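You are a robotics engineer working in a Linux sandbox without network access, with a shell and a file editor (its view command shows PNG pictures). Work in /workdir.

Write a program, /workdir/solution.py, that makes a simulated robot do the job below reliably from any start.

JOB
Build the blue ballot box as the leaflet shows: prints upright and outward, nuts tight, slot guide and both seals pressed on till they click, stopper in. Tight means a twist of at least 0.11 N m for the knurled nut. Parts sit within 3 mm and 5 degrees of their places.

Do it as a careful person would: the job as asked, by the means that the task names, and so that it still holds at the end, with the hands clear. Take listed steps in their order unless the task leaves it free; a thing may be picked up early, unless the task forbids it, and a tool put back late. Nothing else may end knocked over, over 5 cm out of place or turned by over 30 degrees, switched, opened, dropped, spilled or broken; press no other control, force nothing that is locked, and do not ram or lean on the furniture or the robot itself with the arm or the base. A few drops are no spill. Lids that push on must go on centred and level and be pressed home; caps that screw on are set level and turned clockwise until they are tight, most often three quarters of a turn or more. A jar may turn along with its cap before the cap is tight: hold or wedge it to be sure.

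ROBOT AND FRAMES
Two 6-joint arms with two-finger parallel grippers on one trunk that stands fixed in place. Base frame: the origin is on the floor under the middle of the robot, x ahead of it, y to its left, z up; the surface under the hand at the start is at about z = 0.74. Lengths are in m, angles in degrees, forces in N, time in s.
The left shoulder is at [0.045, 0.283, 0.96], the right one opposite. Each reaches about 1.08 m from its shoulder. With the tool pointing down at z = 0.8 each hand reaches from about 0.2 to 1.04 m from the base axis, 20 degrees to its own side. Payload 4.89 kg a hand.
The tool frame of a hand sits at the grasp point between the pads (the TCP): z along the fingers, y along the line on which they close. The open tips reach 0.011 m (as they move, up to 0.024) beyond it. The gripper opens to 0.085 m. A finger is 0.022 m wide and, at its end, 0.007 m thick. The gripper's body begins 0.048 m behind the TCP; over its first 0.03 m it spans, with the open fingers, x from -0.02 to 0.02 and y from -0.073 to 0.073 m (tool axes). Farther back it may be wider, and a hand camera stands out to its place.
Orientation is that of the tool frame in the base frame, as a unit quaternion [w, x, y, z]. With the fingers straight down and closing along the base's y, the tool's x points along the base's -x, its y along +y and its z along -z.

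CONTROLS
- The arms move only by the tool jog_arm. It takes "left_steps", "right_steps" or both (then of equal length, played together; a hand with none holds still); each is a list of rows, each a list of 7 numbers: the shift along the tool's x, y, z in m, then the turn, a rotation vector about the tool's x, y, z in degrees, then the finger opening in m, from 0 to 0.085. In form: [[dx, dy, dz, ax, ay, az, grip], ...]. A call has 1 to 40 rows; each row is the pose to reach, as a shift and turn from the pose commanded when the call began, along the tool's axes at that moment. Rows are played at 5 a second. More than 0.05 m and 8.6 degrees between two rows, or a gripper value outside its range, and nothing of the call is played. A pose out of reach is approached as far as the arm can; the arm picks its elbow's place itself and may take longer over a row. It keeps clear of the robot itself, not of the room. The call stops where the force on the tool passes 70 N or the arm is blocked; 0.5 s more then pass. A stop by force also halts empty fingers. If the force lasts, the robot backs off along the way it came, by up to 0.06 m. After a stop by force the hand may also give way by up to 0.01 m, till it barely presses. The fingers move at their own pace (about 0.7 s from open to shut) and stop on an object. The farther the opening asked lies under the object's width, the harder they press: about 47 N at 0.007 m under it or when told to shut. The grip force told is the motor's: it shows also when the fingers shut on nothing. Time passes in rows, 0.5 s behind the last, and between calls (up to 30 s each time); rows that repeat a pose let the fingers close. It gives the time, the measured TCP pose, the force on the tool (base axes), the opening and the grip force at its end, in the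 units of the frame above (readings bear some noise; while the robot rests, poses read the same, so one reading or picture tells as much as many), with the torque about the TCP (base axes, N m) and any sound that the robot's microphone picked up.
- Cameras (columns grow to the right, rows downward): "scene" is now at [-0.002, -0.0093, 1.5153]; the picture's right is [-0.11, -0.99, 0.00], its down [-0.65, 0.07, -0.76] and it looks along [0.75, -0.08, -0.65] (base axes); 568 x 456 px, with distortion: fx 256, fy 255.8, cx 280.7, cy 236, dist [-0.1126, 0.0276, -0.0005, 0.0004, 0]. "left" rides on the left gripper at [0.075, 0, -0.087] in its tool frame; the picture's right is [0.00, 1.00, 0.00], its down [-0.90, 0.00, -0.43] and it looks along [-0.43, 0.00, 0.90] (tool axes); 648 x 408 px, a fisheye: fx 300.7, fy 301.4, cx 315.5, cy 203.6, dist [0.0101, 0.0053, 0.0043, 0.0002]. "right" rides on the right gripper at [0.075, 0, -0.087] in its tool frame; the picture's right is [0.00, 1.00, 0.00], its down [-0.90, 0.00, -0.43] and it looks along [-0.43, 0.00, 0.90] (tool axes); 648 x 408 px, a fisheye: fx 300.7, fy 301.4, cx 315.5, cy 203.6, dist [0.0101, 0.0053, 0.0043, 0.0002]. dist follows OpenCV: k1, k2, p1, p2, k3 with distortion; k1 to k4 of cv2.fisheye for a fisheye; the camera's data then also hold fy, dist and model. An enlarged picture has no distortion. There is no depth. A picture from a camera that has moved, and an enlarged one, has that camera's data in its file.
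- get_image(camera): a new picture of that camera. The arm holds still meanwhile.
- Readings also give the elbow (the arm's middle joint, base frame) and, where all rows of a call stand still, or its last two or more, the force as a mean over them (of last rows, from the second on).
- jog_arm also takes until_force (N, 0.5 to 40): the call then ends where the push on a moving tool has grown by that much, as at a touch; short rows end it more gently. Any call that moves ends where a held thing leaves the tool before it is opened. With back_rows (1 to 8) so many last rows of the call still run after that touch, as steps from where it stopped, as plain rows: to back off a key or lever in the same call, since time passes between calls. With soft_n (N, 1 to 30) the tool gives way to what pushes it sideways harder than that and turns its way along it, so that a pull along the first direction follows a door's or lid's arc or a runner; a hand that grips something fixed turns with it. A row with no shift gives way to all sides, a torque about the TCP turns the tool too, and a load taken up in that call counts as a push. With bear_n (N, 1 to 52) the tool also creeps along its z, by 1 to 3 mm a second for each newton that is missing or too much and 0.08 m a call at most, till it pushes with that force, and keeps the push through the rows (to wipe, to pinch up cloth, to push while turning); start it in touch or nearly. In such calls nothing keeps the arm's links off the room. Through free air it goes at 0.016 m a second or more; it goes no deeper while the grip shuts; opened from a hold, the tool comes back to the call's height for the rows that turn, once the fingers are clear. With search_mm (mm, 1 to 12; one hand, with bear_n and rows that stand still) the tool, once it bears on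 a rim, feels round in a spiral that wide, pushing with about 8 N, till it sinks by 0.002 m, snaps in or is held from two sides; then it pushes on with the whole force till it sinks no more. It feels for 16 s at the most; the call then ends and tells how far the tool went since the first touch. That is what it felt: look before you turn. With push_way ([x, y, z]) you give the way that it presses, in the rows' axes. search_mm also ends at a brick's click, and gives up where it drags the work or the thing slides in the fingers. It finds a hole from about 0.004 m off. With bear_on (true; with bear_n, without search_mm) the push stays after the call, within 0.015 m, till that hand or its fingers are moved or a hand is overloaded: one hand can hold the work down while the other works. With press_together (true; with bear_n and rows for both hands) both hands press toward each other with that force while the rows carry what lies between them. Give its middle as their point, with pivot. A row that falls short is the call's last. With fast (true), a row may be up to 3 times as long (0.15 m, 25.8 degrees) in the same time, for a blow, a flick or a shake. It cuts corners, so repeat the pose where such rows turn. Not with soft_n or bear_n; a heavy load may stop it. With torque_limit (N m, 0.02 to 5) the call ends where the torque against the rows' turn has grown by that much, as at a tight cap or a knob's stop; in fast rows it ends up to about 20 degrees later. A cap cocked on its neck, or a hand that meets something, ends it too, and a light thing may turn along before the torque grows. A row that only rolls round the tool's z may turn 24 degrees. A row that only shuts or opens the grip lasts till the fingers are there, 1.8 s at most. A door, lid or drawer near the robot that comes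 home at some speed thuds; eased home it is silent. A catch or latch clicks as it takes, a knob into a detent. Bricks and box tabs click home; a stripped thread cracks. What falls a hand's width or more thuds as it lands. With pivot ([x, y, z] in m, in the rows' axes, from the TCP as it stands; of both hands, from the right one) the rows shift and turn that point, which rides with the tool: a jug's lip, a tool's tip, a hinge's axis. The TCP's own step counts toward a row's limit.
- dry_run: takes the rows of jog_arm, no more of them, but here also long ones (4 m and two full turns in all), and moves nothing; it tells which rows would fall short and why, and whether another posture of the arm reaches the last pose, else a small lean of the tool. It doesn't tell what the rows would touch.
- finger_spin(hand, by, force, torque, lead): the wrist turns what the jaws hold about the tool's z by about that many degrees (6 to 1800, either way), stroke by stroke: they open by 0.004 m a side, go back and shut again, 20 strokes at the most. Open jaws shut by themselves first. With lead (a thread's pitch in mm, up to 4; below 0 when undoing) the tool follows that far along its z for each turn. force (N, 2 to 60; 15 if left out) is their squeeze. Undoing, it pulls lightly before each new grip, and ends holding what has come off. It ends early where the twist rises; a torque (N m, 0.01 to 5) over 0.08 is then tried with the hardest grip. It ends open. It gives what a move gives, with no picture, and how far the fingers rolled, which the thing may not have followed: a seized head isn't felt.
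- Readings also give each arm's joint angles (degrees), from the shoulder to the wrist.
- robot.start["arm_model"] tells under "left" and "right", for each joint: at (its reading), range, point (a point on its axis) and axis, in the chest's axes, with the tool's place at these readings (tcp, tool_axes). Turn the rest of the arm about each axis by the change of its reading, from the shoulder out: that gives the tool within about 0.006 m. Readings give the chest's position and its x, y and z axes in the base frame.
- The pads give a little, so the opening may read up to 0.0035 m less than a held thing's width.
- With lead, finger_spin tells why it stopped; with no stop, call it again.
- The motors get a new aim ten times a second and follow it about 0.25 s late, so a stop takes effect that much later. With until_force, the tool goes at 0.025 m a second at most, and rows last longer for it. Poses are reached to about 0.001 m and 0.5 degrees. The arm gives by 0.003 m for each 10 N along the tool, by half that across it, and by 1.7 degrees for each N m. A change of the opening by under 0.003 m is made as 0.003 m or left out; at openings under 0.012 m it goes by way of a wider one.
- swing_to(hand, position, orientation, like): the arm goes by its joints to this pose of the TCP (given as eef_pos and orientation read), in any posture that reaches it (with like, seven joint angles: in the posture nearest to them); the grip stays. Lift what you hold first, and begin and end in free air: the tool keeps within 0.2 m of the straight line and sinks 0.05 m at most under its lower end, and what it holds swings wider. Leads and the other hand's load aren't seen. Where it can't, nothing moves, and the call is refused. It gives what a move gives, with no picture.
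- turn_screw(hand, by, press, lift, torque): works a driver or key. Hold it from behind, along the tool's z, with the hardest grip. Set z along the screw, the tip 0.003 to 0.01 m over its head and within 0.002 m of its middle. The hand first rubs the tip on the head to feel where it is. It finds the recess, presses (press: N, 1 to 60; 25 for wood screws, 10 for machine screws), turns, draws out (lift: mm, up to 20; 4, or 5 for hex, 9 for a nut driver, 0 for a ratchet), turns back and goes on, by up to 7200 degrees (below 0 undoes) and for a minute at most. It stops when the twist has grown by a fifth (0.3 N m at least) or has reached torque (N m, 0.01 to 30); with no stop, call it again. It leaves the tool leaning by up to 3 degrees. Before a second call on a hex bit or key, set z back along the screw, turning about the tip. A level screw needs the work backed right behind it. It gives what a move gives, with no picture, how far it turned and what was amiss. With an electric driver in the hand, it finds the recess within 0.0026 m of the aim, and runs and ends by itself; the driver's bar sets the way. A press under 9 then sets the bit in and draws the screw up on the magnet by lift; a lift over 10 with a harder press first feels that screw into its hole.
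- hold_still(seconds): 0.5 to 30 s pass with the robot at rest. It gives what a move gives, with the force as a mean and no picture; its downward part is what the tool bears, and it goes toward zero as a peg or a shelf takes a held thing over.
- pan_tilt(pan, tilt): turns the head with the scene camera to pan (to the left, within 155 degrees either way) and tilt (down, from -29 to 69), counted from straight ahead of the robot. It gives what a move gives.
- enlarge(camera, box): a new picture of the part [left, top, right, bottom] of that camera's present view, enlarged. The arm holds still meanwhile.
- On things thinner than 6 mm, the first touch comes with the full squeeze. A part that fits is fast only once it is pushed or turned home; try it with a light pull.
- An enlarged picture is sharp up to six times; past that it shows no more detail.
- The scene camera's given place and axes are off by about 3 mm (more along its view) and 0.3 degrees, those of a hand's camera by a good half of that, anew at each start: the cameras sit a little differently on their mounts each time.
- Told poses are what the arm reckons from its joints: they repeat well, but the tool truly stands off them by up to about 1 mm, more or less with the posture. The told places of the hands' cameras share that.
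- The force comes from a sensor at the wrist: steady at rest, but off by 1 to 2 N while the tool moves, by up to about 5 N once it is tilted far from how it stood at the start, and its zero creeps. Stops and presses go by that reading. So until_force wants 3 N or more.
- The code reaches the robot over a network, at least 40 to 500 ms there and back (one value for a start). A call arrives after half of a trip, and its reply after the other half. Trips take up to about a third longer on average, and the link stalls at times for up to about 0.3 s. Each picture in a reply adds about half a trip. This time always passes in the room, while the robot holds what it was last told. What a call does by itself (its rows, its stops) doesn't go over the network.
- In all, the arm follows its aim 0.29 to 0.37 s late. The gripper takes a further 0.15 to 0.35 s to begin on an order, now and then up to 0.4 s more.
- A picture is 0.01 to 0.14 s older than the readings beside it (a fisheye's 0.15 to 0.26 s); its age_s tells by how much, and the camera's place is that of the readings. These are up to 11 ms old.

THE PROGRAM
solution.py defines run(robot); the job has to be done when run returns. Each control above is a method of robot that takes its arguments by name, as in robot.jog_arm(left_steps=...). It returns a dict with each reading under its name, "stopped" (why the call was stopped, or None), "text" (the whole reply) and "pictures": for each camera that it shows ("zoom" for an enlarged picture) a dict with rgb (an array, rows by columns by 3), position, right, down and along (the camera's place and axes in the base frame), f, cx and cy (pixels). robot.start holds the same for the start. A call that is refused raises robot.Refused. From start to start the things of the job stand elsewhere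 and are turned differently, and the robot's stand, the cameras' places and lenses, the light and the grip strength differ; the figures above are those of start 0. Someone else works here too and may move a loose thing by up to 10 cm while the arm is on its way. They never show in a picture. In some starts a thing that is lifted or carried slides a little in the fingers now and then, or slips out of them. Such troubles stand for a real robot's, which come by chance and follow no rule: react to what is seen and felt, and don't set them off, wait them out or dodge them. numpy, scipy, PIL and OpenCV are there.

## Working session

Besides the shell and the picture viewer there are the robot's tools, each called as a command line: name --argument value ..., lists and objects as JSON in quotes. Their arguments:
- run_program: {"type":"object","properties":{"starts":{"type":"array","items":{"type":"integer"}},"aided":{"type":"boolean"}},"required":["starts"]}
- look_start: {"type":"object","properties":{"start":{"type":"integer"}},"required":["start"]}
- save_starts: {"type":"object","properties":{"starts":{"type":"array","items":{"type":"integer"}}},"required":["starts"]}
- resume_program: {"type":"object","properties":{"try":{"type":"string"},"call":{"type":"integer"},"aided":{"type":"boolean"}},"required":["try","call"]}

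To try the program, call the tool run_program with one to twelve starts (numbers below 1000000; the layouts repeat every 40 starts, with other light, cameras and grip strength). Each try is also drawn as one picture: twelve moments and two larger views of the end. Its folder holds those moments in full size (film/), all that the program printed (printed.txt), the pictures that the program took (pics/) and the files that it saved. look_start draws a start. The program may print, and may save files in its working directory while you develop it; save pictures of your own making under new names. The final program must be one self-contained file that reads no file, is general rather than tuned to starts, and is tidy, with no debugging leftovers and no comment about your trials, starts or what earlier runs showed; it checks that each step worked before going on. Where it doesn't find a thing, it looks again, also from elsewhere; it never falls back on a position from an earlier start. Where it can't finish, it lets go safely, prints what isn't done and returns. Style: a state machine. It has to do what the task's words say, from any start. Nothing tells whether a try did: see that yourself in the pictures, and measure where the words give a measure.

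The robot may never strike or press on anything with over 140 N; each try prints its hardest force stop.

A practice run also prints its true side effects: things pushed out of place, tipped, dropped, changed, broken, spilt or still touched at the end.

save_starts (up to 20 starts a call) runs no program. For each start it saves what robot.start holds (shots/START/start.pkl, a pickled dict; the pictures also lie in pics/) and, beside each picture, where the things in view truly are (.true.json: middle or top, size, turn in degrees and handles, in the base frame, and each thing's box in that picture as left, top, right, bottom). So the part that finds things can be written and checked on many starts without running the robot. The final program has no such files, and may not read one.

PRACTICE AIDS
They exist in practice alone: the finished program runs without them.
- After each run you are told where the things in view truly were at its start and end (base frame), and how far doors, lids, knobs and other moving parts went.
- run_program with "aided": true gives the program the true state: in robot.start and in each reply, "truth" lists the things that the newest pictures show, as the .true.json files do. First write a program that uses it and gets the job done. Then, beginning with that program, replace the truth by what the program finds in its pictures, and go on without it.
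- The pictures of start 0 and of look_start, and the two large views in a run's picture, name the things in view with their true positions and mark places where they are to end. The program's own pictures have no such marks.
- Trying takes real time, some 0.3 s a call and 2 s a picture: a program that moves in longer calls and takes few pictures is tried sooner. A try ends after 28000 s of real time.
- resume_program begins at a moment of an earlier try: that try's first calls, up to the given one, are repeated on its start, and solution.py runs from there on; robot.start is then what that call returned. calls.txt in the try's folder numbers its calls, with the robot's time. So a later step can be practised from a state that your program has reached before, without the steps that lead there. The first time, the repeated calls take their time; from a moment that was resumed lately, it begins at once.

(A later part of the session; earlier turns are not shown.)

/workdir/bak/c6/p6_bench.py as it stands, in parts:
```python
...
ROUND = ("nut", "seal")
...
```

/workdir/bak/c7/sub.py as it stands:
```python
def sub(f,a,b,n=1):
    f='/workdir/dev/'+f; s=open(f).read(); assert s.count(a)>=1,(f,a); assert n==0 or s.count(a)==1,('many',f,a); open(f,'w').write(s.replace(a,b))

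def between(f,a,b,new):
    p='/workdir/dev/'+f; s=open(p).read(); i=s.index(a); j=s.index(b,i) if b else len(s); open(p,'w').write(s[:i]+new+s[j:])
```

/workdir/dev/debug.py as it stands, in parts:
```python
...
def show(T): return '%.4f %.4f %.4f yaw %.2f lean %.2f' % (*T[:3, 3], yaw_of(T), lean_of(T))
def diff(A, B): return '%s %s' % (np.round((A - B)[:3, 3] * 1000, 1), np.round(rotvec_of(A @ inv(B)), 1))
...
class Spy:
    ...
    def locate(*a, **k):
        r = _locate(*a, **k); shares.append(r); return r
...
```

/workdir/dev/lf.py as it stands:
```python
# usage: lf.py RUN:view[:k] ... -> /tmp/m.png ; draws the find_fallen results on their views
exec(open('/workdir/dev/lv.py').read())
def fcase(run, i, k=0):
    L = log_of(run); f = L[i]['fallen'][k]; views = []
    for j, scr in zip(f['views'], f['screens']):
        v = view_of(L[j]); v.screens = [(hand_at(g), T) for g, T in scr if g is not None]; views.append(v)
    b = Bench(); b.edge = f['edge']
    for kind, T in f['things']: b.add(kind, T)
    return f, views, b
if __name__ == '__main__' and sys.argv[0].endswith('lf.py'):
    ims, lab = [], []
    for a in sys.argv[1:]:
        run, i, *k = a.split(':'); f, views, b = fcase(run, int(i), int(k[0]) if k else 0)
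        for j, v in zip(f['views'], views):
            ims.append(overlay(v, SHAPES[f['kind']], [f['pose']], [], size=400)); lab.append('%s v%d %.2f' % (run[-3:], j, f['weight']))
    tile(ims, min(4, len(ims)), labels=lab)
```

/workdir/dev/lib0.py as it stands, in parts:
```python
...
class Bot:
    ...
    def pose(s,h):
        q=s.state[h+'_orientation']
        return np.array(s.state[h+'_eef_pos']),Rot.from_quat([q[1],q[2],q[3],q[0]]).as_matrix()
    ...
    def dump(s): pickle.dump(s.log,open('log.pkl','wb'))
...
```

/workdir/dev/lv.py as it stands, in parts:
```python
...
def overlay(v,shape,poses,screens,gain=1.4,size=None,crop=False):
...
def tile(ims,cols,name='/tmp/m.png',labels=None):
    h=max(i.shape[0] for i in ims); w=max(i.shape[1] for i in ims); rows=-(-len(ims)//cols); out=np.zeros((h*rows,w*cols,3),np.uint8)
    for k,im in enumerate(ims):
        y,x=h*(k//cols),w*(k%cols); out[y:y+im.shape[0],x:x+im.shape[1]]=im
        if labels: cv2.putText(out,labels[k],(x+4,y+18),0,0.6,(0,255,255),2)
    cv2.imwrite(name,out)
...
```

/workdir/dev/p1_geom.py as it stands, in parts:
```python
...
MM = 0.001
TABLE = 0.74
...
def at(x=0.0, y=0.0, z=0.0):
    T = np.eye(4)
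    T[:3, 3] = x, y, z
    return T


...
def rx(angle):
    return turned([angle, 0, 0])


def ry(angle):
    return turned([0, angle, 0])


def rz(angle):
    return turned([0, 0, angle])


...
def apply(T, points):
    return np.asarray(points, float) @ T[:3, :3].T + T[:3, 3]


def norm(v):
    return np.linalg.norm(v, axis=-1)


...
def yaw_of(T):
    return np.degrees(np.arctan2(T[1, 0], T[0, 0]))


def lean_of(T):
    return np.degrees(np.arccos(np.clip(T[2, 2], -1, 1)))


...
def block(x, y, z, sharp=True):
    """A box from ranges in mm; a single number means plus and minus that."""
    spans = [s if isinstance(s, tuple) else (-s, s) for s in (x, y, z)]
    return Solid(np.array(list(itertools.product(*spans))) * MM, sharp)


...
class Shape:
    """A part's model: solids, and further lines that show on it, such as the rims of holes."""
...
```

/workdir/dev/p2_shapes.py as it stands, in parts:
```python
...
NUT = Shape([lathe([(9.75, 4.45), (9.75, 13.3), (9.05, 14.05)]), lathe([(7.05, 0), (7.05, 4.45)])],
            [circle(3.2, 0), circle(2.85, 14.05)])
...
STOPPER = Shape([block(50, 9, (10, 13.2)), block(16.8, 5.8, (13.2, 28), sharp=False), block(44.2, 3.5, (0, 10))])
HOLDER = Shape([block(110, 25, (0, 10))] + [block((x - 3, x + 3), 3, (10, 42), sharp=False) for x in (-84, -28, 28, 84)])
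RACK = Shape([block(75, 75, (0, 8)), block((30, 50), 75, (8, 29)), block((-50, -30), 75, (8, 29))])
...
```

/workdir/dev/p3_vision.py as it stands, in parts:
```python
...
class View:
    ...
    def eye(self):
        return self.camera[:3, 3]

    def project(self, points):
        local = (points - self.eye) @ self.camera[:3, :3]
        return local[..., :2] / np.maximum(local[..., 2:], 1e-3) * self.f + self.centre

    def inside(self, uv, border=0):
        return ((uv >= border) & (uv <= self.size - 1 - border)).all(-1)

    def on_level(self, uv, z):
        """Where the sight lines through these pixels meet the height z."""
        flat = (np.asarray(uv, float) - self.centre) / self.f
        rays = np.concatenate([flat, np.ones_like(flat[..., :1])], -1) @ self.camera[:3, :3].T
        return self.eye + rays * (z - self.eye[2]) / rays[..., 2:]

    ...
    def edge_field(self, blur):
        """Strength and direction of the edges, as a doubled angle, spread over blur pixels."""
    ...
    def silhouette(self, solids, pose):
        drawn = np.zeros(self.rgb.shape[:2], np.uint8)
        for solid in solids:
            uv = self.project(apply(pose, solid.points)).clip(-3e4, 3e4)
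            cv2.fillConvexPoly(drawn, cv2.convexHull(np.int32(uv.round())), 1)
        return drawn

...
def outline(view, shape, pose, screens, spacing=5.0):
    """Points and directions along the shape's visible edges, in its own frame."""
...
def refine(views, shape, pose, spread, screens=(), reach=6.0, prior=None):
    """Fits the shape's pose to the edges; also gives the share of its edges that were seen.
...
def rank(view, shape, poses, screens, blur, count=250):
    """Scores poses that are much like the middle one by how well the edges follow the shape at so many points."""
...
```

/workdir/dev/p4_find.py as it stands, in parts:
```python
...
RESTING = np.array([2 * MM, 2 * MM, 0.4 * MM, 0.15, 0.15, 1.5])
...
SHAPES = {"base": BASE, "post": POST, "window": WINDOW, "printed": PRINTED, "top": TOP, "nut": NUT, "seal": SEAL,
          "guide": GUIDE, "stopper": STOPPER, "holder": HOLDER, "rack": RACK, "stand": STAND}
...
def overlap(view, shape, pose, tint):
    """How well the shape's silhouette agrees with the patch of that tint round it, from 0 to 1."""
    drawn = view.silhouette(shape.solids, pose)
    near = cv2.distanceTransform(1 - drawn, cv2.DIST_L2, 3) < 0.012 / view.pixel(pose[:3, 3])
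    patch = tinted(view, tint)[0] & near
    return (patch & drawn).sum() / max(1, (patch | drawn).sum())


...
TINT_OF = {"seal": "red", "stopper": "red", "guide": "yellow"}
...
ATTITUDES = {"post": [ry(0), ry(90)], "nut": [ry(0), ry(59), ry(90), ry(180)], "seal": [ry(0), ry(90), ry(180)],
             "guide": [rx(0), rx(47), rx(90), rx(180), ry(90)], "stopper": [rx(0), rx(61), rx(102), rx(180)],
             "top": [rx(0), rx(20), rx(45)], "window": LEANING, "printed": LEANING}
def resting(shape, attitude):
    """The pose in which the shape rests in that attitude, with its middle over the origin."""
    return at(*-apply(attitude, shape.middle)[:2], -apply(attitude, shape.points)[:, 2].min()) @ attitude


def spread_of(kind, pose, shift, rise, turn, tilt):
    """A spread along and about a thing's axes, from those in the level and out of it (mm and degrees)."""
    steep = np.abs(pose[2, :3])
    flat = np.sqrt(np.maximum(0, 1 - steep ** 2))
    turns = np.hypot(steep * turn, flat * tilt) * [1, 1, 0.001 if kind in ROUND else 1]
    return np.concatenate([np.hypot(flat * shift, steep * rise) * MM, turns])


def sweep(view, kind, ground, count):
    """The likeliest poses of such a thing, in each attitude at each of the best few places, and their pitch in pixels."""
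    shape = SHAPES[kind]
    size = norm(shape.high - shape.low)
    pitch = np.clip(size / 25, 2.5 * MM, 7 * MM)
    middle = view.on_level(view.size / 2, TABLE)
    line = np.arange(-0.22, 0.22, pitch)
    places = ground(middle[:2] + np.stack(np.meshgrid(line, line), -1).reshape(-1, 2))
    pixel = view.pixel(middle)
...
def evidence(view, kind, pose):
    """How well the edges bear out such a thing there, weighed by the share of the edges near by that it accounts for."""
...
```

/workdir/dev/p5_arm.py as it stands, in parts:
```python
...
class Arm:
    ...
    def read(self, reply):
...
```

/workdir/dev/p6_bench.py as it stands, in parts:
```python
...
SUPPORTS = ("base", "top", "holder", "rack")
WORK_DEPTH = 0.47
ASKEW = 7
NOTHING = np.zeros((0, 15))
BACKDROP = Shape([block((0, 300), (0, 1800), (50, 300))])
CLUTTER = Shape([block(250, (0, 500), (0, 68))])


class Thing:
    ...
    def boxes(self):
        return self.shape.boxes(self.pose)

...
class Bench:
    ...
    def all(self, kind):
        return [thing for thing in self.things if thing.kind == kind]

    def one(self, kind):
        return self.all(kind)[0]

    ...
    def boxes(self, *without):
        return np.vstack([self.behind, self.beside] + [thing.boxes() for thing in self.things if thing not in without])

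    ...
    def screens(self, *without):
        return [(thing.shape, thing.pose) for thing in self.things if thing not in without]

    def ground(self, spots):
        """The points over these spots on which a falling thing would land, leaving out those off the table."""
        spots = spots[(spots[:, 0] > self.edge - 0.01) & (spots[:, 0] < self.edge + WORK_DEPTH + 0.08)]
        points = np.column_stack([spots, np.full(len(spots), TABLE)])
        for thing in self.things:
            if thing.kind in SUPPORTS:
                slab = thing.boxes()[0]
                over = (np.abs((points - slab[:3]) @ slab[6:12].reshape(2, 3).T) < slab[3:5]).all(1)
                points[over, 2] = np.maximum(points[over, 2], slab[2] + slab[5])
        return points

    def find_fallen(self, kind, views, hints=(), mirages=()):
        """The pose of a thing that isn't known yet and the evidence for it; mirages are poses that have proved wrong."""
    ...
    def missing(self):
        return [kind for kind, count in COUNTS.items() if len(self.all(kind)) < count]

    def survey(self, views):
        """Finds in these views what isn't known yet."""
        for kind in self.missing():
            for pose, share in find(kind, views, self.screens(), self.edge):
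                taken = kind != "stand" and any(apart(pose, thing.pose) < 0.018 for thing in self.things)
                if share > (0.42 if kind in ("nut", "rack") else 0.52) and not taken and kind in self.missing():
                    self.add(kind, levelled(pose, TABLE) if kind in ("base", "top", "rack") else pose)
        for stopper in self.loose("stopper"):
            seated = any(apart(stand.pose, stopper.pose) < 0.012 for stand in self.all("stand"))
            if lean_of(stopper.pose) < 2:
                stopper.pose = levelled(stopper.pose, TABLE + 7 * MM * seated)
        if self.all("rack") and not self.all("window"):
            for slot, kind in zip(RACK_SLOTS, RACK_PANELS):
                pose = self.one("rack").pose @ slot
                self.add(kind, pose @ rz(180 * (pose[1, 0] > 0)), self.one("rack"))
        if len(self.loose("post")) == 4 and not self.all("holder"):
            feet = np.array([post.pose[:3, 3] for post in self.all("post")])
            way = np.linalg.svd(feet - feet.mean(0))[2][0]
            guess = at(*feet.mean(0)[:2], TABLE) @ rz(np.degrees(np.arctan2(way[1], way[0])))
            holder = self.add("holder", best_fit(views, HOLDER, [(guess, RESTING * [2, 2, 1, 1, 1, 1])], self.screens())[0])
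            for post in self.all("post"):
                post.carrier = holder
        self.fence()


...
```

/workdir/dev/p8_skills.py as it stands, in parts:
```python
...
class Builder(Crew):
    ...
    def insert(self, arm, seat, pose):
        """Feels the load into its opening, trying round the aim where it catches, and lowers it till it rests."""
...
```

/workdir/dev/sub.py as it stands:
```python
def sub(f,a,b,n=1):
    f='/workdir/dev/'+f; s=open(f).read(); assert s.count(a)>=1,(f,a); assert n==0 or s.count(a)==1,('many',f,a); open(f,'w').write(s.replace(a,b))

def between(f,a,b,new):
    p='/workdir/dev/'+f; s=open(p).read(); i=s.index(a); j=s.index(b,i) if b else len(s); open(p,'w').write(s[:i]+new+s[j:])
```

View /tmp/m.png

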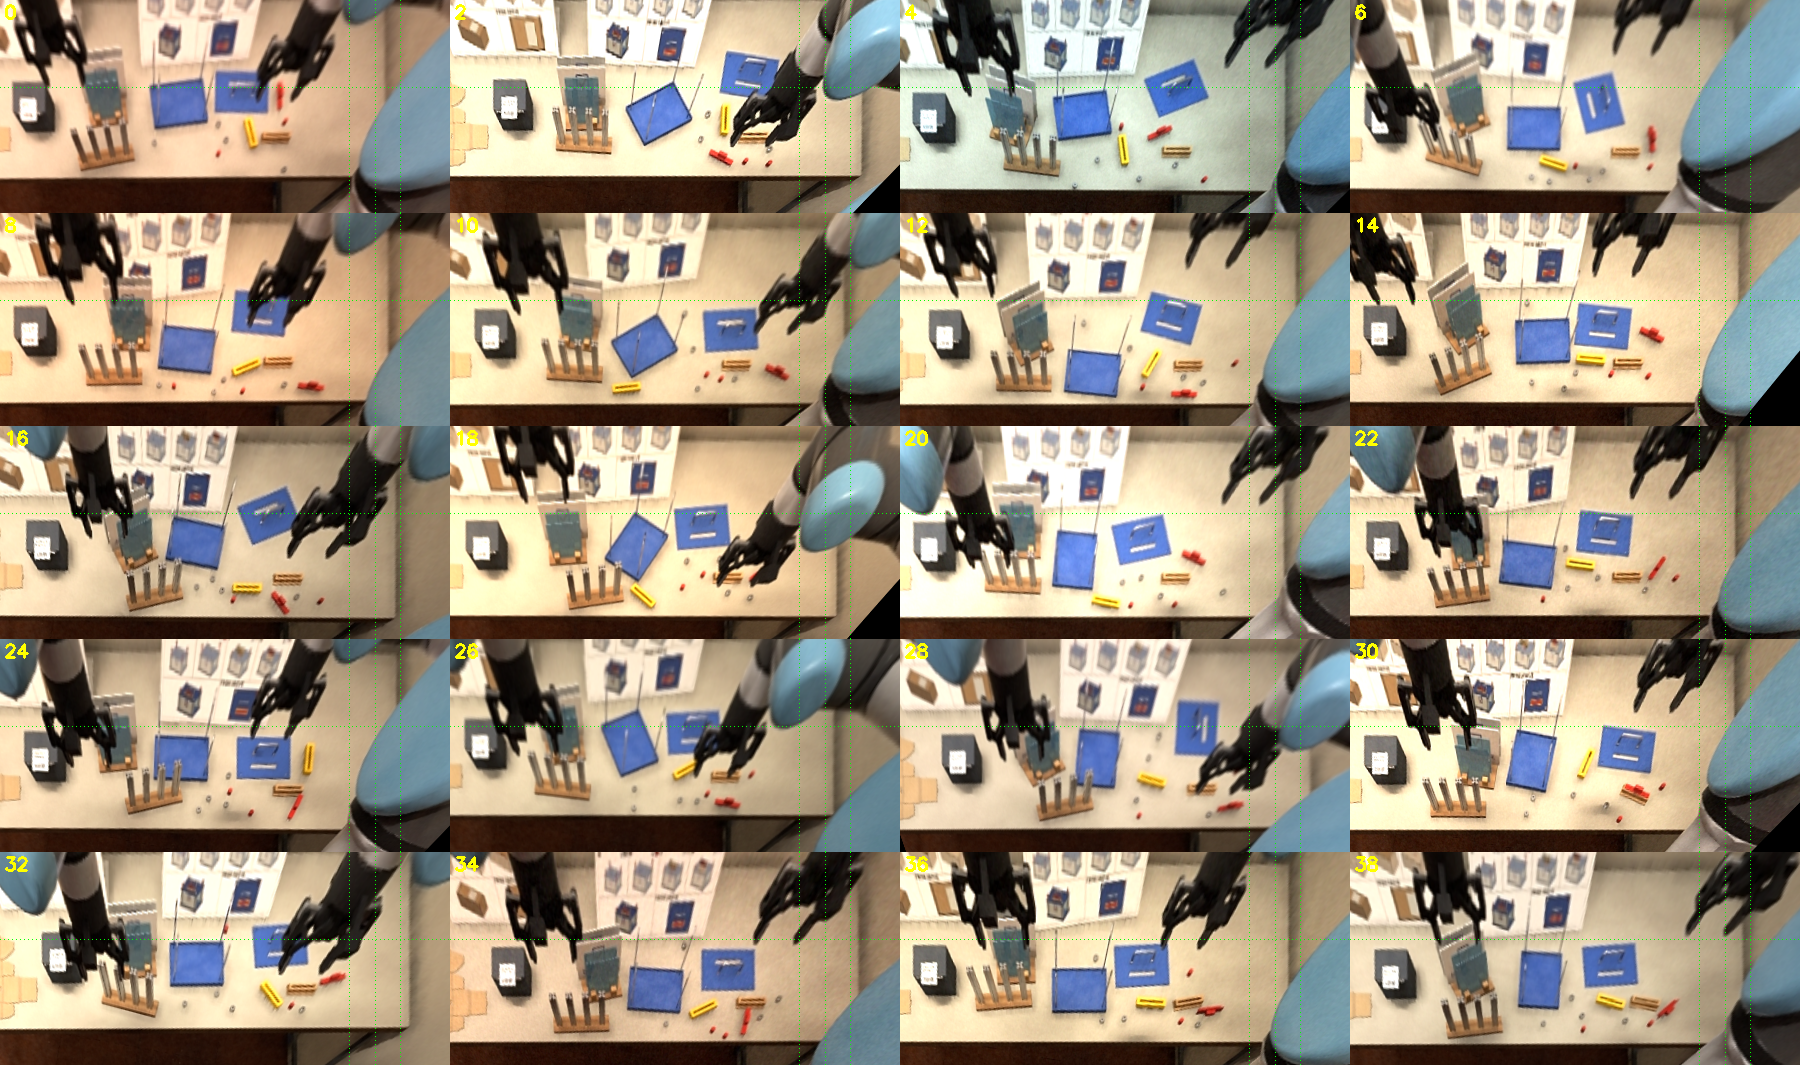

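```bash
cd /workdir && export OMP_NUM_THREADS=1 && cat > /tmp/t1.py <<'E'
exec(open('/workdir/dev/lf.py').read())
ims=[]
for run,i in (('026_start118',25),('026_start118',26),('026_start105',13),('026_start102',23)):
    f,views,b=fcase(run,i); h=b.one('holder'); v=views[0]
    ims.append(overlay(v,HOLDER,[h.pose],[],size=500))
    for w in (25,27,28,29,30,31,32):
      for l in (108,110,112):
        S=Shape([block(l,w,(0,10))]); T,sh=locate(views,S,h.pose,RESTING*[2,2,1,1,1,1],b.screens(h))
        if sh>0.6: print(run,i,w,l,round(sh,2),diff(T,h.pose))
tile(ims,4)
E
python3 /tmp/t1.py
```

```text
026_start118 25 25 108 0.84 [-0.3 -0.4  0. ] [ 0. -0.  0.]
026_start118 25 25 110 0.89 [-0.5  0.9  0.1] [ 0. -0.  0.]
026_start118 25 25 112 0.86 [-0.8  3.4 -0. ] [ 0. -0.  0.]
026_start118 25 27 108 0.8 [ 1.6 -0.2  0. ] [ 0. -0.  0.]
026_start118 25 27 110 0.82 [1.5 1.2 0. ] [ 0. -0.  0.]
026_start118 25 27 112 0.78 [ 1.2  3.7 -0.1] [ 0. -0.  0.]
026_start118 25 28 108 0.8 [ 2.6 -0.1  0. ] [ 0.  -0.   0.1]
026_start118 25 28 110 0.8 [2.5 1.3 0.1] [ 0. -0.  0.]
026_start118 25 28 112 0.77 [ 3.1 -4.   0.1] [ 0. -0.  0.]
026_start118 25 29 108 0.93 [5.3 0.3 0.2] [-0.  -0.   0.1]
026_start118 25 29 110 0.92 [5.1 1.6 0.2] [-0.  -0.   0.1]
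026_start118 25 29 112 0.94 [4.8 4.1 0.1] [-0.  -0.   0.1]
026_start118 25 30 108 0.93 [ 4.6  0.1 -0. ] [ 0. -0.  0.]
026_start118 25 30 110 0.95 [4.4 1.5 0. ] [ 0. -0.  0.]
026_start118 25 30 112 0.92 [ 4.2  4.  -0.1] [ 0. -0.  0.]
026_start118 25 31 108 0.8 [7.2 0.5 0.1] [ 0. -0.  0.]
026_start118 25 31 110 0.82 [7.  1.8 0.1] [ 0.  -0.   0.1]
026_start118 25 31 112 0.79 [ 6.7  4.3 -0. ] [ 0.  -0.   0.1]
026_start118 25 32 108 0.79 [6.6 0.4 0. ] [ 0. -0.  0.]
026_start118 25 32 110 0.81 [6.4 1.8 0. ] [ 0.  -0.   0.1]
026_start118 25 32 112 0.78 [ 6.1  4.3 -0.1] [ 0. -0.  0.]
026_start118 26 30 108 0.61 [ 5.6 -1.5 -0.6] [0.1 0.1 0.1]
026_start118 26 30 110 0.62 [ 5.3  1.6 -0.4] [0.  0.1 0.1]
026_start118 26 30 112 0.63 [ 5.1  2.5 -0.5] [0.  0.1 0.1]
026_start105 13 25 108 0.77 [-1.6 -2.   0. ] [-0.  -0.  -0.1]
026_start105 13 25 110 0.79 [-1.2 -0.2 -0.1] [-0.  -0.  -0.1]
026_start105 13 25 112 0.76 [-0.7  1.9  0. ] [-0. -0. -0.]
026_start105 13 27 108 0.74 [ 0.6 -5.4  0. ] [ 0.   0.  -0.1]
026_start105 13 27 110 0.77 [ 1.4 -0.6 -0.1] [-0.   0.  -0.2]
026_start105 13 27 112 0.71 [ 2.   1.4 -0. ] [-0. -0. -0.]
026_start105 13 28 108 0.78 [ 1.6 -2.5  0. ] [ 0.  -0.  -0.1]
026_start105 13 28 110 0.82 [ 2.2 -0.7 -0.1] [-0.   0.  -0.3]
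026_start105 13 28 112 0.75 [ 2.  -1.7 -0. ] [ 0.   0.  -0.3]
026_start105 13 29 108 0.73 [3.6 0.4 0.1] [ 0.   0.  -0.3]
026_start105 13 29 110 0.75 [ 3.3 -0.9 -0.1] [-0.   0.  -0.3]
026_start105 13 29 112 0.73 [3.7 1.1 0. ] [-0.   0.  -0.2]
026_start105 13 30 108 0.8 [ 5.4  3.7 -0. ] [ 0.   0.  -0.5]
026_start105 13 30 110 0.87 [ 4.6 -1.1 -0.1] [-0.   0.  -0.5]
026_start105 13 30 112 0.84 [ 4.9  0.9 -0. ] [ 0.   0.  -0.5]
026_start105 13 31 108 0.65 [ 4.5 -3.2 -0. ] [ 0.  0. -1.]
026_start105 13 31 110 0.7 [ 4.7 -1.5 -0.1] [-0.  0. -1.]
026_start105 13 31 112 0.66 [ 4.9  0.9 -0. ] [ 0.  -0.  -0.8]
026_start105 13 32 108 0.77 [ 5.9 -3.4  0. ] [ 0.   0.  -0.7]
026_start105 13 32 110 0.77 [ 6.2 -1.5 -0. ] [-0.   0.  -0.7]
026_start105 13 32 112 0.72 [ 6.5  0.6 -0. ] [ 0.   0.  -0.3]
026_start102 23 25 108 0.83 [ 0.5 -2.4  0. ] [ 0.  -0.1  0. ]
026_start102 23 25 110 0.86 [1.7 0.  0.1] [-0. -0. -0.]
026_start102 23 25 112 0.84 [ 1.9 -1.9  0. ] [ 0. -0. -0.]
026_start102 23 27 108 0.82 [ 4.1 -1.9  0. ] [ 0.  -0.1  0. ]
026_start102 23 27 110 0.85 [3.7 0.3 0.1] [ 0. -0.  0.]
026_start102 23 27 112 0.81 [ 4.  -1.7  0. ] [ 0.  -0.1 -0. ]
026_start102 23 28 108 0.8 [ 3.3 -1.4 -0. ] [ 0. -0.  0.]
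026_start102 23 28 110 0.85 [3.1 0.1 0.1] [-0. -0. -0.]
026_start102 23 28 112 0.79 [ 3.4 -1.7 -0. ] [ 0.  -0.1 -0.1]
026_start102 23 29 108 0.9 [ 6.3 -1.6  0.2] [ 0. -0. -0.]
026_start102 23 29 110 0.93 [6.  0.5 0.2] [-0. -0. -0.]
026_start102 23 29 112 0.89 [5.8 2.3 0.1] [ 0. -0. -0.]
026_start102 23 30 108 0.91 [ 5.5 -1.7  0.1] [ 0.  -0.  -0.1]
026_start102 23 30 110 0.95 [5.2 0.4 0.1] [ 0.  -0.  -0.1]
026_start102 23 30 112 0.9 [5.  2.2 0. ] [ 0.  -0.  -0.1]
026_start102 23 31 108 0.77 [ 6.3 -1.3  0. ] [ 0. -0. -0.]
026_start102 23 31 110 0.79 [6.1 0.5 0.1] [-0.  -0.  -0.1]
026_start102 23 31 112 0.74 [ 6.3 -1.3 -0. ] [ 0.  -0.  -0.1]
026_start102 23 32 108 0.81 [ 7.4 -1.5  0. ] [ 0. -0. -0.]
026_start102 23 32 110 0.86 [7.1 0.7 0.1] [-0. -0.  0.]
026_start102 23 32 112 0.8 [ 8.4  2.6 -0. ] [ 0. -0. -0.]
```

View /tmp/m.png

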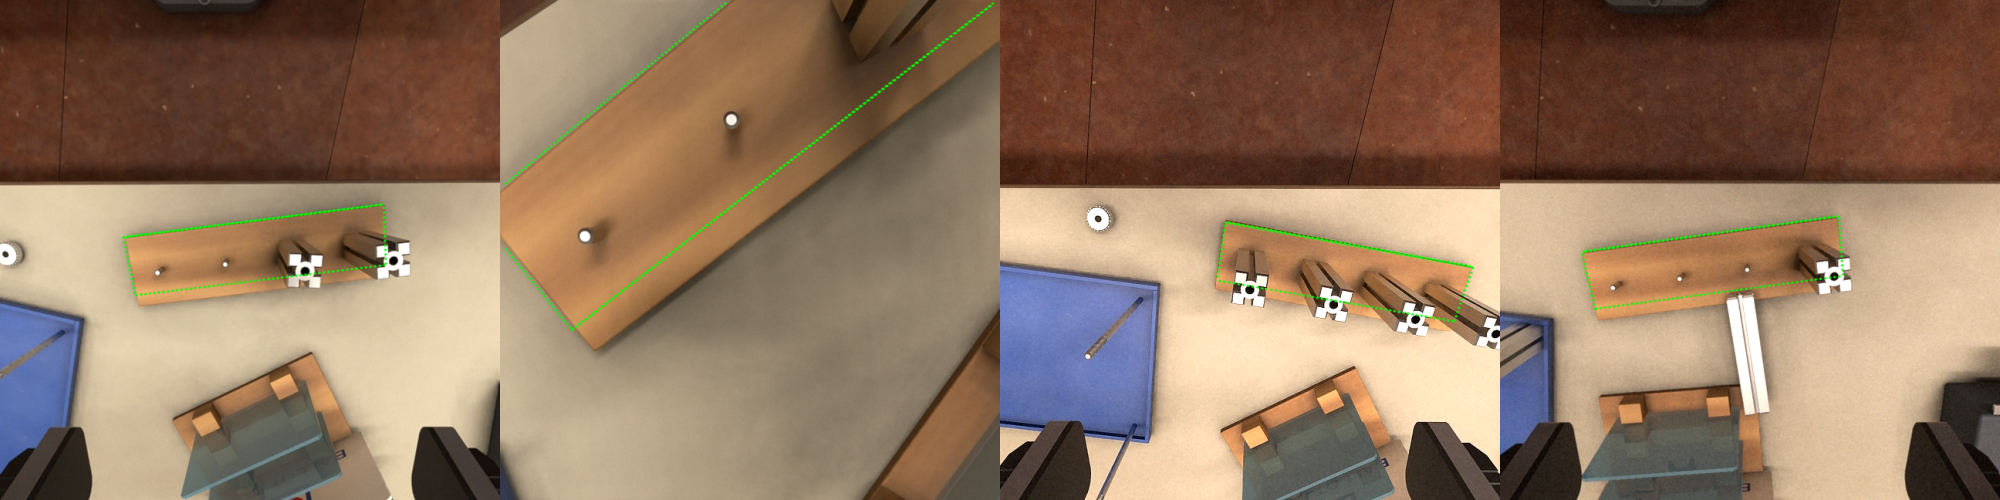

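```bash
cd /workdir && export OMP_NUM_THREADS=1 && python3 - <<'E'
exec(open('/workdir/dev/sub.py').read())
sub('p2_shapes.py', "HOLDER = Shape([block(110, 25, (0, 10))]", "HOLDER = Shape([block(110, 30, (0, 10))]")
sub('p6_bench.py', "WORK_DEPTH = 0.47\n", "WORK_DEPTH, BARE_DEPTH = 0.47, 0.39\n")
sub('p6_bench.py', "CLUTTER = Shape([block(250, (0, 500), (0, 68))])\n", "CLUTTER = Shape([block(250, (0, 500), (0, 68))])\nSIDE_WALL = Shape([block((0, 1500), (-1200, -925), (0, 2000))]).boxes(np.eye(4))\n")
sub('p6_bench.py', "        return np.vstack([self.behind, self.beside] + [thing.boxes() for thing in self.things if thing not in without])", "        fences = [SIDE_WALL, self.behind, self.beside]\n        return np.vstack(fences + [thing.boxes() for thing in self.things if thing not in without])")
sub('p6_bench.py', "(spots[:, 0] < self.edge + WORK_DEPTH + 0.08)]", "(spots[:, 0] < self.edge + BARE_DEPTH)]")
sub('p6_bench.py', """                if share > (0.42 if kind in ("nut", "rack") else 0.52) and not taken and kind in self.missing():""",
"""                sure = share > (0.42 if kind in ("nut", "rack") else 0.52) and pose[0, 3] < self.edge + WORK_DEPTH
                if sure and not taken and kind in self.missing():""")
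E
cat dev/tools.py | head -30
cat > dev/closeset.py <<'E'
exec(open('/workdir/dev/lf.py').read())
# run, first view, true lean (None: phantom)
CASES=[('026_start118',26,None),('026_start118',30,None),('026_start105',18,0),('026_start102',24,90),('026_start102',29,90),('026_start103',14,95),('026_start101',20,0),('026_start104',33,0),('026_start104',26,None),('026_start104',29,None),
('026_start100',111,90),('026_start100',115,None),('026_start100',122,None),('026_start100',141,None),('026_start101',131,None),('026_start101',134,None),('026_start101',87,0),('026_start101',138,0),('026_start76',64,0),
('026_start101',162,90),('026_start101',166,90),('026_start101',170,90),('026_start101',179,90),('026_start101',184,0),('026_start76',121,0),
('026_start101',198,0),('026_start101',202,0),('026_start76',140,95)]
def fixed(b, views):
    for h in b.all('holder'): h.pose = h.pose @ at(y=0.005 * np.sign(h.pose[0, 1]))
E
cat > /tmp/t2.py <<'E'
exec(open('/workdir/dev/closeset.py').read())
import time
for run,i,true in CASES[int(sys.argv[1])::2]:
    f,views,b=fcase(run,i); fixed(b,views); kind=f['kind']; shape=SHAPES[kind]; scr=b.screens(); t0=time.time()
    guess=f['hints'][0]; mid=apply(guess,shape.middle); ground=b.ground(mid[None,:2]); g=ground[0,2] if len(ground) else TABLE
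    out=[]
    for A in ATTITUDES[kind]:
        plumb=abs(A[2,2])>0.99
        yaws=[0] if plumb and kind in ROUND else yaw_of(guess)+np.arange(0,360,20 if kind in ROUND else 90)
        if kind=='post' and not plumb:
            ax=guess[:2,2]; yaws=np.degrees(np.arctan2(ax[1],ax[0]))+np.array([0,180])
        if kind in('stopper','guide'): yaws=yaw_of(guess)+np.array([0,180])
        fits=[]
        for yaw in yaws:
            T=at(*mid[:2],g)@rz(yaw)@resting(shape,A)
            fits.append(locate(views,shape,T,spread_of(kind,T,2,1,6,1),scr,1))
        T,s=max(fits,key=lambda f:f[1]); T,s=max((T,s),refine(views,shape,T,spread_of(kind,T,2,5,4,6),scr,6),key=lambda f:f[1])
        ov=np.mean([overlap(v,shape,T,TINT_OF[kind]) for v in views]) if kind in TINT_OF else 0
        out.append('%3d: %.2f o%.2f e%.2f'%(lean_of(T),s,ov,np.mean([evidence(v,kind,T) for v in views])))
    print(run[-3:],i,kind,true,'|',' | '.join(out),'%.0fs'%(time.time()-t0),flush=True)
E
(python3 /tmp/t2.py 0 > /tmp/a.txt 2>&1 & python3 /tmp/t2.py 1 > /tmp/b.txt 2>&1; wait); cat /tmp/a.txt /tmp/b.txt | sort -k3,3 -k4,4
```

```text
import pickle,sys,numpy as np,cv2,time
np.set_printoptions(precision=4,suppress=True,linewidth=200)
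import glob
for f in sorted(glob.glob('/workdir/dev/p[0-9]_*.py')): exec(compile(open(f).read(),f,'exec'))
def load(run,name='log.pkl'): return pickle.load(open(sorted(glob.glob(f'/workdir/runs/{run}*/{name}'),key=len)[0],'rb'))
def told(p):
    T=np.eye(4); R=np.stack([p['right'],p['down'],p['along']],1); u,s,v=np.linalg.svd(R); T[:3,:3]=u@v; T[:3,3]=p['position']; return T
def draw(view,items,gain=1.4,scale=1,crop=None,pad=25):
    im=np.clip(view.rgb[...,::-1]*gain,0,255).astype(np.uint8)
    uvs=[view.project(apply(T,outline(view,s,T,[(a,b) for a,b in items if b is not T],spacing=6.0/scale)[0])) for s,T in items]
    o=np.zeros(2)
    if crop and len(np.vstack(uvs)):
        a=np.vstack(uvs); o=np.maximum(a.min(0)-pad,0).astype(int); h=(a.max(0)+pad).astype(int); im=im[o[1]:h[1],o[0]:h[0]]
    im=cv2.resize(im,None,fx=scale,fy=scale,interpolation=cv2.INTER_CUBIC)
    for uv in uvs:
        for u,v in (uv-o+0.5)*scale-0.5: cv2.circle(im,(int(u*16),int(v*16)),12,(0,255,0),-1,cv2.LINE_AA,4)
    return im
def show(T): return '%.4f %.4f %.4f yaw %.2f lean %.2f'%(*T[:3,3],yaw_of(T),lean_of(T))
sys.path.insert(0,'/workdir/dev')
from mont import mont
from kin import things
def view_of(e,fix=None):
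    cam=e['camera'] if fix is None else e['tool']@fix@inv(e['fix'])@inv(e['tool'])@e['camera']
    v=View(dict(rgb=cv2.imdecode(e['jpg'],1),f=e['f'],cx=e['cx'],cy=e['cy']),cam); v.screens=[(hand_shape(e['gap']),e['tool'])]; v.tool=e['tool']; return v
def truth(s,name):
    return [at(t['centre'][0],t['centre'][1],t['foot_top_z'][0])@rz(t['yaw']) for t in things(s) if name in t['name']]
def fit_dims(views,make,q0,pose,spread,reach=(6,5,3,2),qs=2.0,screens=()):
    from scipy.optimize import least_squares
    from scipy.spatial import cKDTree
    names=list(q0); q=np.array([q0[k] for k in names],float); spread=np.array(spread,float)
101 138 nut 0 |   1: 0.63 o0.00 e0.83 |  58: 0.37 o0.00 e0.19 |  90: 0.36 o0.00 e0.05 | 179: 0.34 o0.00 e0.18 27s
101 87 nut 0 |   0: 0.70 o0.00 e0.83 |  59: 0.35 o0.00 e0.12 |  90: 0.35 o0.00 e-0.04 | 179: 0.35 o0.00 e0.23 27s
t76 64 nut 0 |   1: 0.57 o0.00 e0.86 |  58: 0.33 o0.00 e0.15 |  90: 0.38 o0.00 e0.14 | 179: 0.32 o0.00 e0.26 28s
100 111 nut 90 |   0: 0.40 o0.00 e0.18 |  58: 0.38 o0.00 e0.09 |  90: 0.66 o0.00 e0.40 | 179: 0.35 o0.00 e0.04 30s
100 115 nut None |   0: 0.32 o0.00 e-0.15 |  58: 0.38 o0.00 e-0.14 |  91: 0.40 o0.00 e0.01 | 179: 0.33 o0.00 e-0.12 29s
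100 122 nut None |   0: 0.37 o0.00 e-0.10 |  58: 0.40 o0.00 e-0.08 |  90: 0.42 o0.00 e-0.06 | 179: 0.36 o0.00 e-0.08 22s
100 141 nut None |   2: 0.34 o0.00 e-0.10 |  59: 0.39 o0.00 e0.03 |  90: 0.37 o0.00 e-0.27 | 178: 0.36 o0.00 e-0.14 27s
101 131 nut None |   1: 0.32 o0.00 e-0.14 |  59: 0.33 o0.00 e0.05 |  90: 0.33 o0.00 e-0.25 | 179: 0.30 o0.00 e-0.18 28s
101 134 nut None |   1: 0.33 o0.00 e-0.16 |  61: 0.38 o0.00 e0.18 |  90: 0.36 o0.00 e-0.08 | 179: 0.31 o0.00 e-0.21 24s
101 20 post 0 |   0: 0.76 o0.00 e1.69 |  90: 0.29 o0.00 e-0.41 11s
104 33 post 0 |   0: 0.85 o0.00 e2.20 |  89: 0.14 o0.00 e-0.29 11s
105 18 post 0 |   0: 0.50 o0.00 e0.87 |  90: 0.35 o0.00 e-0.47 11s
102 24 post 90 |   2: 0.36 o0.00 e-0.42 |  88: 0.53 o0.00 e1.61 10s
102 29 post 90 |   1: 0.39 o0.00 e-0.16 |  89: 0.92 o0.00 e3.39 10s
103 14 post 95 |   1: 0.21 o0.00 e-0.25 |  89: 0.36 o0.00 e1.08 9s
104 26 post None |   1: 0.22 o0.00 e-0.11 |  89: 0.19 o0.00 e0.30 10s
104 29 post None |   2: 0.14 o0.00 e-0.18 |  89: 0.36 o0.00 e0.44 10s
118 26 post None |   1: 0.19 o0.00 e-0.14 |  90: 0.29 o0.00 e0.29 10s
118 30 post None |   3: 0.20 o0.00 e-0.09 |  88: 0.34 o0.00 e0.77 10s
101 184 seal 0 |   0: 0.55 o0.93 e1.13 |  90: 0.35 o0.78 e0.32 | 178: 0.49 o0.93 e0.84 11s
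t76 121 seal 0 |   0: 0.45 o0.90 e0.45 |  89: 0.35 o0.72 e0.20 | 179: 0.40 o0.83 e0.25 11s
101 162 seal 90 |   0: 0.32 o0.72 e-0.04 |  90: 0.72 o0.92 e0.56 | 178: 0.39 o0.72 e0.01 12s
101 166 seal 90 |   1: 0.31 o0.10 e-0.09 |  89: 0.37 o0.54 e-0.11 | 178: 0.31 o0.08 e-0.07 11s
101 170 seal 90 |   0: 0.34 o0.73 e-0.03 |  90: 0.67 o0.92 e0.66 | 179: 0.33 o0.74 e0.01 12s
101 179 seal 90 |   1: 0.37 o0.75 e0.03 |  90: 0.66 o0.94 e0.81 | 179: 0.33 o0.75 e0.05 11s
101 198 stopper 0 |   2: 0.63 o0.86 e0.72 |  60: 0.39 o0.43 e0.33 | 103: 0.39 o0.66 e0.25 | 179: 0.36 o0.82 e0.55 9s
101 202 stopper 0 |   0: 0.63 o0.91 e1.11 |  60: 0.43 o0.44 e0.55 | 102: 0.42 o0.66 e0.25 | 177: 0.53 o0.86 e0.88 9s
t76 140 stopper 95 |   1: 0.38 o0.45 e0.13 |  63: 0.46 o0.58 e0.46 | 100: 0.46 o0.52 e0.65 | 179: 0.33 o0.43 e0.29 9s
```

```bash
cd /workdir && export OMP_NUM_THREADS=1 && python3 - <<'E'
exec(open('/workdir/dev/sub.py').read())
between('p4_find.py', "def sweep(view, kind, ground, count):", None, '''def sweep(views, kind, ground, count):
    """The likeliest poses of such a thing, in each attitude at each of the best few places, and their pitch in pixels."""
    shape, view = SHAPES[kind], views[0]
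    size = norm(shape.high - shape.low)
    pitch = np.clip(size / 25, 2 * MM, 7 * MM)
    middle = view.on_level(view.size / 2, TABLE)
    line = np.arange(-0.22, 0.22, pitch)
    places = ground(middle[:2] + np.stack(np.meshgrid(line, line), -1).reshape(-1, 2))
    pixel = view.pixel(middle)
    window = (int(size / pixel),) * 2
    bends = cv2.blur(norm(view.edge_field(1)), window) - norm(cv2.blur(view.edge_field(1), window))
    places = places[np.all([each.inside(each.project(places)) for each in views], 0)]
    places = places[bends[tuple(np.int32(view.project(places))[:, ::-1].T)] > 0.7 * pixel / size]
    if not len(places):
        return [], pitch / pixel
    shifts = np.zeros((len(places) + 1, 4, 4))
    shifts[:, :3, 3] = places = np.insert(places, (len(places) + 1) // 2, places.mean(0), 0)
    tables = []
    for attitude in ATTITUDES[kind]:
        plumb = abs(attitude[2, 2]) > 0.99
        period = 1 if plumb and kind in ROUND else 180 if plumb or kind == "post" else 360
        poses = [rz(yaw) @ resting(shape, attitude) for yaw in np.arange(0, period, np.degrees(2 * pitch / size))]
        scores = [sum(rank(each, shape, T + shifts, (), pitch / pixel / 2, 70) for each in views) for T in poses]
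        tables.append((poses, np.array(scores)))
    best, guesses = np.max([scores.max(0) for _, scores in tables], 0), []
    while len(guesses) < count * len(tables) and best.max() > 0:
        near = norm(places - places[best.argmax()]) < max(0.012, size / 5)
        for poses, scores in tables:
            turn, place = np.unravel_index(np.where(near, scores, -9).argmax(), scores.shape)
            guesses.append(at(*places[place]) @ poses[turn])
        best[near] = 0
    return guesses, pitch / pixel


def evidence(view, kind, pose):
    """How well the edges bear out such a thing there, weighed by the share of the edges near by that it accounts for."""
    shape, pixel = SHAPES[kind], view.pixel(pose[:3, 3])
    length = 5 * len(outline(view, shape, pose, ())[0]) * pixel / norm(shape.high - shape.low)
    away = cv2.distanceTransform(1 - view.silhouette(shape.solids, pose), cv2.DIST_L2, 3)
    edges = norm(view.edge_field(1)) ** 2
    own = edges[away < 2 + MM / pixel].sum() / (edges[away < 8 * MM / pixel].sum() + 1)
    return own ** 2 * length * (rank(view, shape, pose[None], (), 0.35 * MM / pixel)[0] - 0.15)


def fallen(kind, views, ground, hints):
    """The pose of such a thing, however it lies, and the evidence for it; hints are poses to try besides."""
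    shape = SHAPES[kind]

    def fit(pose, reach):
        snug, loose = spread_of(kind, pose, 3, 0.4, 8, 0.15), spread_of(kind, pose, 4, 12, 8, 10)
        seated = refine(views, shape, pose, snug, (), reach)
        propped = refine(views, shape, refine(views[:1], shape, pose, loose, (), 1.5 * reach)[0], loose, (), reach, pose)
        out = []
        for (T, share), weight in ((seated, 1.0), (propped, 0.88)):
            e = np.mean([evidence(view, kind, T) for view in views]); out.append((T, weight * e))
            CANDS.append((T, weight, e, share, np.mean([overlap(v, shape, T, TINT_OF[kind]) for v in views]) if kind in TINT_OF else 0))
        return max(out, key=lambda fit: fit[1])

    guesses, pitch = sweep(views, kind, ground, 4 if len(views) == 1 else 1)
    guesses += [locate(views, shape, T, spread_of(kind, T, 2, 1.5, 10, 1), (), 2)[0] for T in hints]
    best = max((fit(pose, 1.2 * pitch) for pose in guesses), key=lambda fit: fit[1], default=None)
    if best is None:
        return None, 0.0
    twins = [best[0] @ at(*shape.middle) @ turn @ at(*-shape.middle) for turn in (rx(0), rx(180), ry(180))]
    return max([best] + [fit(pose, 0.6 * pitch) for pose in twins], key=lambda fit: fit[1])
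CANDS = []
''')
E
cat > /tmp/t3.py <<'E'
exec(open('/workdir/dev/closeset.py').read())
import time
R={}
for run,i,true in CASES[int(sys.argv[1])::2]:
    f,views,b=fcase(run,i); fixed(b,views); kind=f['kind']; t0=time.time(); CANDS.clear()
    T,w=b.find_fallen(kind,views,f['hints'])
    groups={}
    for c in CANDS: groups.setdefault(int(round(lean_of(c[0])/30)*30),[]).append(c)
    out=['%3d: e%.2f s%.2f o%.2f'%(lean_of(c[0]),c[1]*c[2],c[3],c[4]) for c in sorted([max(g,key=lambda c:c[1]*c[2]) for g in groups.values()],key=lambda c:-c[1]*c[2])[:3]]
    print(run[-3:],i,kind,true,'|',' | '.join(out),'%.0fs'%(time.time()-t0),flush=True); R[run,i]=T
pickle.dump(R,open('/tmp/r%s.pkl'%sys.argv[1],'wb'))
E
(python3 /tmp/t3.py 0 > /tmp/a.txt 2>&1 & python3 /tmp/t3.py 1 > /tmp/b.txt 2>&1; wait); cat /tmp/a.txt /tmp/b.txt | sort -k3,3 -k4,4
```

```text
101 138 nut 0 |   0: e0.85 s0.53 o0.00 | 179: e0.35 s0.32 o0.00 |  59: e0.11 s0.31 o0.00 6s
101 87 nut 0 |   0: e0.87 s0.63 o0.00 | 179: e0.35 s0.33 o0.00 |  59: e0.10 s0.32 o0.00 6s
t76 64 nut 0 |   0: e0.88 s0.53 o0.00 | 179: e0.38 s0.34 o0.00 |  59: e0.07 s0.31 o0.00 6s
100 111 nut 90 |   0: e0.21 s0.35 o0.00 | 164: e0.14 s0.32 o0.00 |  59: e0.12 s0.32 o0.00 5s
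100 115 nut None |  91: e0.02 s0.33 o0.00 |  59: e-0.03 s0.30 o0.00 |   7: e-0.14 s0.28 o0.00 5s
100 122 nut None |  89: e0.02 s0.34 o0.00 |   3: e-0.09 s0.34 o0.00 | 176: e-0.11 s0.36 o0.00 6s
100 141 nut None |  45: e0.16 s0.39 o0.00 | 134: e0.16 s0.37 o0.00 |  89: e-0.09 s0.32 o0.00 2s
101 131 nut None |  64: e0.14 s0.45 o0.00 | 113: e0.01 s0.32 o0.00 |   3: e-0.03 s0.25 o0.00 3s
101 134 nut None |  63: e0.19 s0.44 o0.00 | 116: e0.11 s0.45 o0.00 | 170: e-0.09 s0.23 o0.00 3s
101 20 post 0 |   0: e0.93 s0.52 o0.00 | 179: e0.37 s0.44 o0.00 |  89: e-0.22 s0.25 o0.00 6s
104 33 post 0 |   0: e2.09 s0.73 o0.00 | 179: e0.88 s0.67 o0.00 |  89: e-0.27 s0.10 o0.00 6s
105 18 post 0 |   0: e0.63 s0.42 o0.00 | 179: e0.27 s0.35 o0.00 |  90: e-0.22 s0.29 o0.00 6s
102 24 post 90 |  91: e1.85 s0.64 o0.00 |   0: e-0.39 s0.31 o0.00 5s
102 29 post 90 |  89: e3.03 s0.92 o0.00 |   1: e-0.31 s0.32 o0.00 6s
103 14 post 95 |  95: e2.32 s0.67 o0.00 |   0: e-0.05 s0.23 o0.00 5s
104 26 post None |  93: e0.55 s0.36 o0.00 |   3: e-0.17 s0.12 o0.00 5s
104 29 post None |  94: e0.48 s0.19 o0.00 |  10: e-0.38 s0.15 o0.00 5s
118 26 post None |  89: e0.57 s0.22 o0.00 |   2: e-0.08 s0.16 o0.00 5s
118 30 post None |  90: e0.58 s0.22 o0.00 |   1: e-0.08 s0.13 o0.00 | 105: e-0.23 s0.20 o0.00 5s
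101 184 seal 0 |   0: e1.32 s0.42 o0.93 | 179: e0.88 s0.36 o0.93 |  90: e0.25 s0.24 o0.79 5s
t76 121 seal 0 |   0: e1.27 s0.39 o0.93 | 179: e0.73 s0.34 o0.93 |  89: e0.12 s0.21 o0.81 7s
101 162 seal 90 |  89: e0.81 s0.36 o0.92 |   5: e-0.03 s0.15 o0.39 | 174: e-0.10 s0.20 o0.48 5s
101 166 seal 90 |  89: e1.23 s0.75 o0.90 |  10: e-0.02 s0.29 o0.69 | 168: e-0.04 s0.22 o0.69 6s
101 170 seal 90 |  89: e0.89 s0.60 o0.92 | 176: e-0.03 s0.26 o0.68 |   3: e-0.04 s0.15 o0.44 6s
101 179 seal 90 |  89: e1.25 s0.61 o0.94 |   1: e0.03 s0.18 o0.39 | 175: e-0.06 s0.25 o0.45 5s
101 198 stopper 0 |   0: e1.83 s0.63 o0.93 | 179: e1.22 s0.46 o0.86 | 162: e0.41 s0.23 o0.48 13s
101 202 stopper 0 |   0: e1.82 s0.56 o0.94 | 178: e1.23 s0.48 o0.86 |  61: e0.24 s0.30 o0.13 14s
t76 140 stopper 95 |  92: e2.06 s0.58 o0.88 | 179: e0.71 s0.21 o0.50 |   9: e0.59 s0.24 o0.42 15s
```

```bash
cd /workdir && export OMP_NUM_THREADS=1 && cat > /tmp/t4.py <<'E'
exec(open('/workdir/dev/closeset.py').read())
f,views,b=fcase('026_start100',111); kind='nut'; shape=NUT
mid=apply(f['hints'][0],shape.middle)
T0,s=max((locate(views,shape,T,spread_of(kind,T,2,1,6,1),b.screens(),1) for T in [at(*mid[:2],TABLE)@rz(y)@resting(shape,ry(90)) for y in range(0,360,20)]),key=lambda f:f[1])
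print(show(T0),s,apply(T0,shape.middle),T0[:3,2])
G={}
_s=sweep
def sweep(views,*a):
    G['v']=views; r=_s(views,*a); G['r']=r; return r
b.find_fallen(kind,views,f['hints'])
for T in G['r'][0]: print(show(T),apply(T,shape.middle),T[:3,2],[round(float(rank(v,shape,T[None],(),G['r'][1]/2,70)[0]),2) for v in G['v']])
print('pitch',G['r'][1],'true',[round(float(rank(v,shape,T0[None],(),G['r'][1]/2,70)[0]),2) for v in G['v']],[round(float(evidence(v,kind,T0)),2) for v in G['v']])
ims=[overlay(v,shape,[T0,G['r'][0][2]],[],size=500,crop=True) for v in views]
for v in G['v']:
    uv=v.project(apply(T0,shape.middle)).astype(int); e=norm(v.edge_field(1))[uv[1]-100:uv[1]+100,uv[0]-100:uv[0]+100]; ims.append(cv2.resize(np.uint8(np.dstack([e*255]*3).clip(0,255)),(500,500)))
tile(ims,3)
E
python3 /tmp/t4.py
```

```text
0.6497 0.0045 0.7494 yaw -172.79 lean 90.18 0.6583229036295369 [0.6565 0.0062 0.7493] [ 0.9687  0.2483 -0.0032]
0.6570 0.0060 0.7400 yaw 0.00 lean 0.00 [0.657 0.006 0.747] [0. 0. 1.] [0.23, 0.11, 0.11]
0.6566 0.0140 0.7461 yaw -86.02 lean 59.00 [0.657  0.008  0.7497] [ 0.0595 -0.8551  0.515 ] [0.17, 0.13, 0.16]
0.6587 -0.0008 0.7498 yaw 103.67 lean 90.00 [0.657  0.006  0.7498] [-0.2363  0.9717  0.    ] [0.2, 0.13, 0.12]
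0.6570 0.0060 0.7540 yaw 180.00 lean 180.00 [0.657 0.006 0.747] [ 0.  0. -1.] [0.17, 0.1, 0.12]
0.6575 0.0059 0.7401 yaw -0.00 lean 0.90 [0.6575 0.006  0.7471] [0.005  0.0149 0.9999] [0.21, 0.12, 0.12]
pitch 17.31337768093223 true [0.1, 0.12, 0.12] [0.62, 0.08, 0.42]
```

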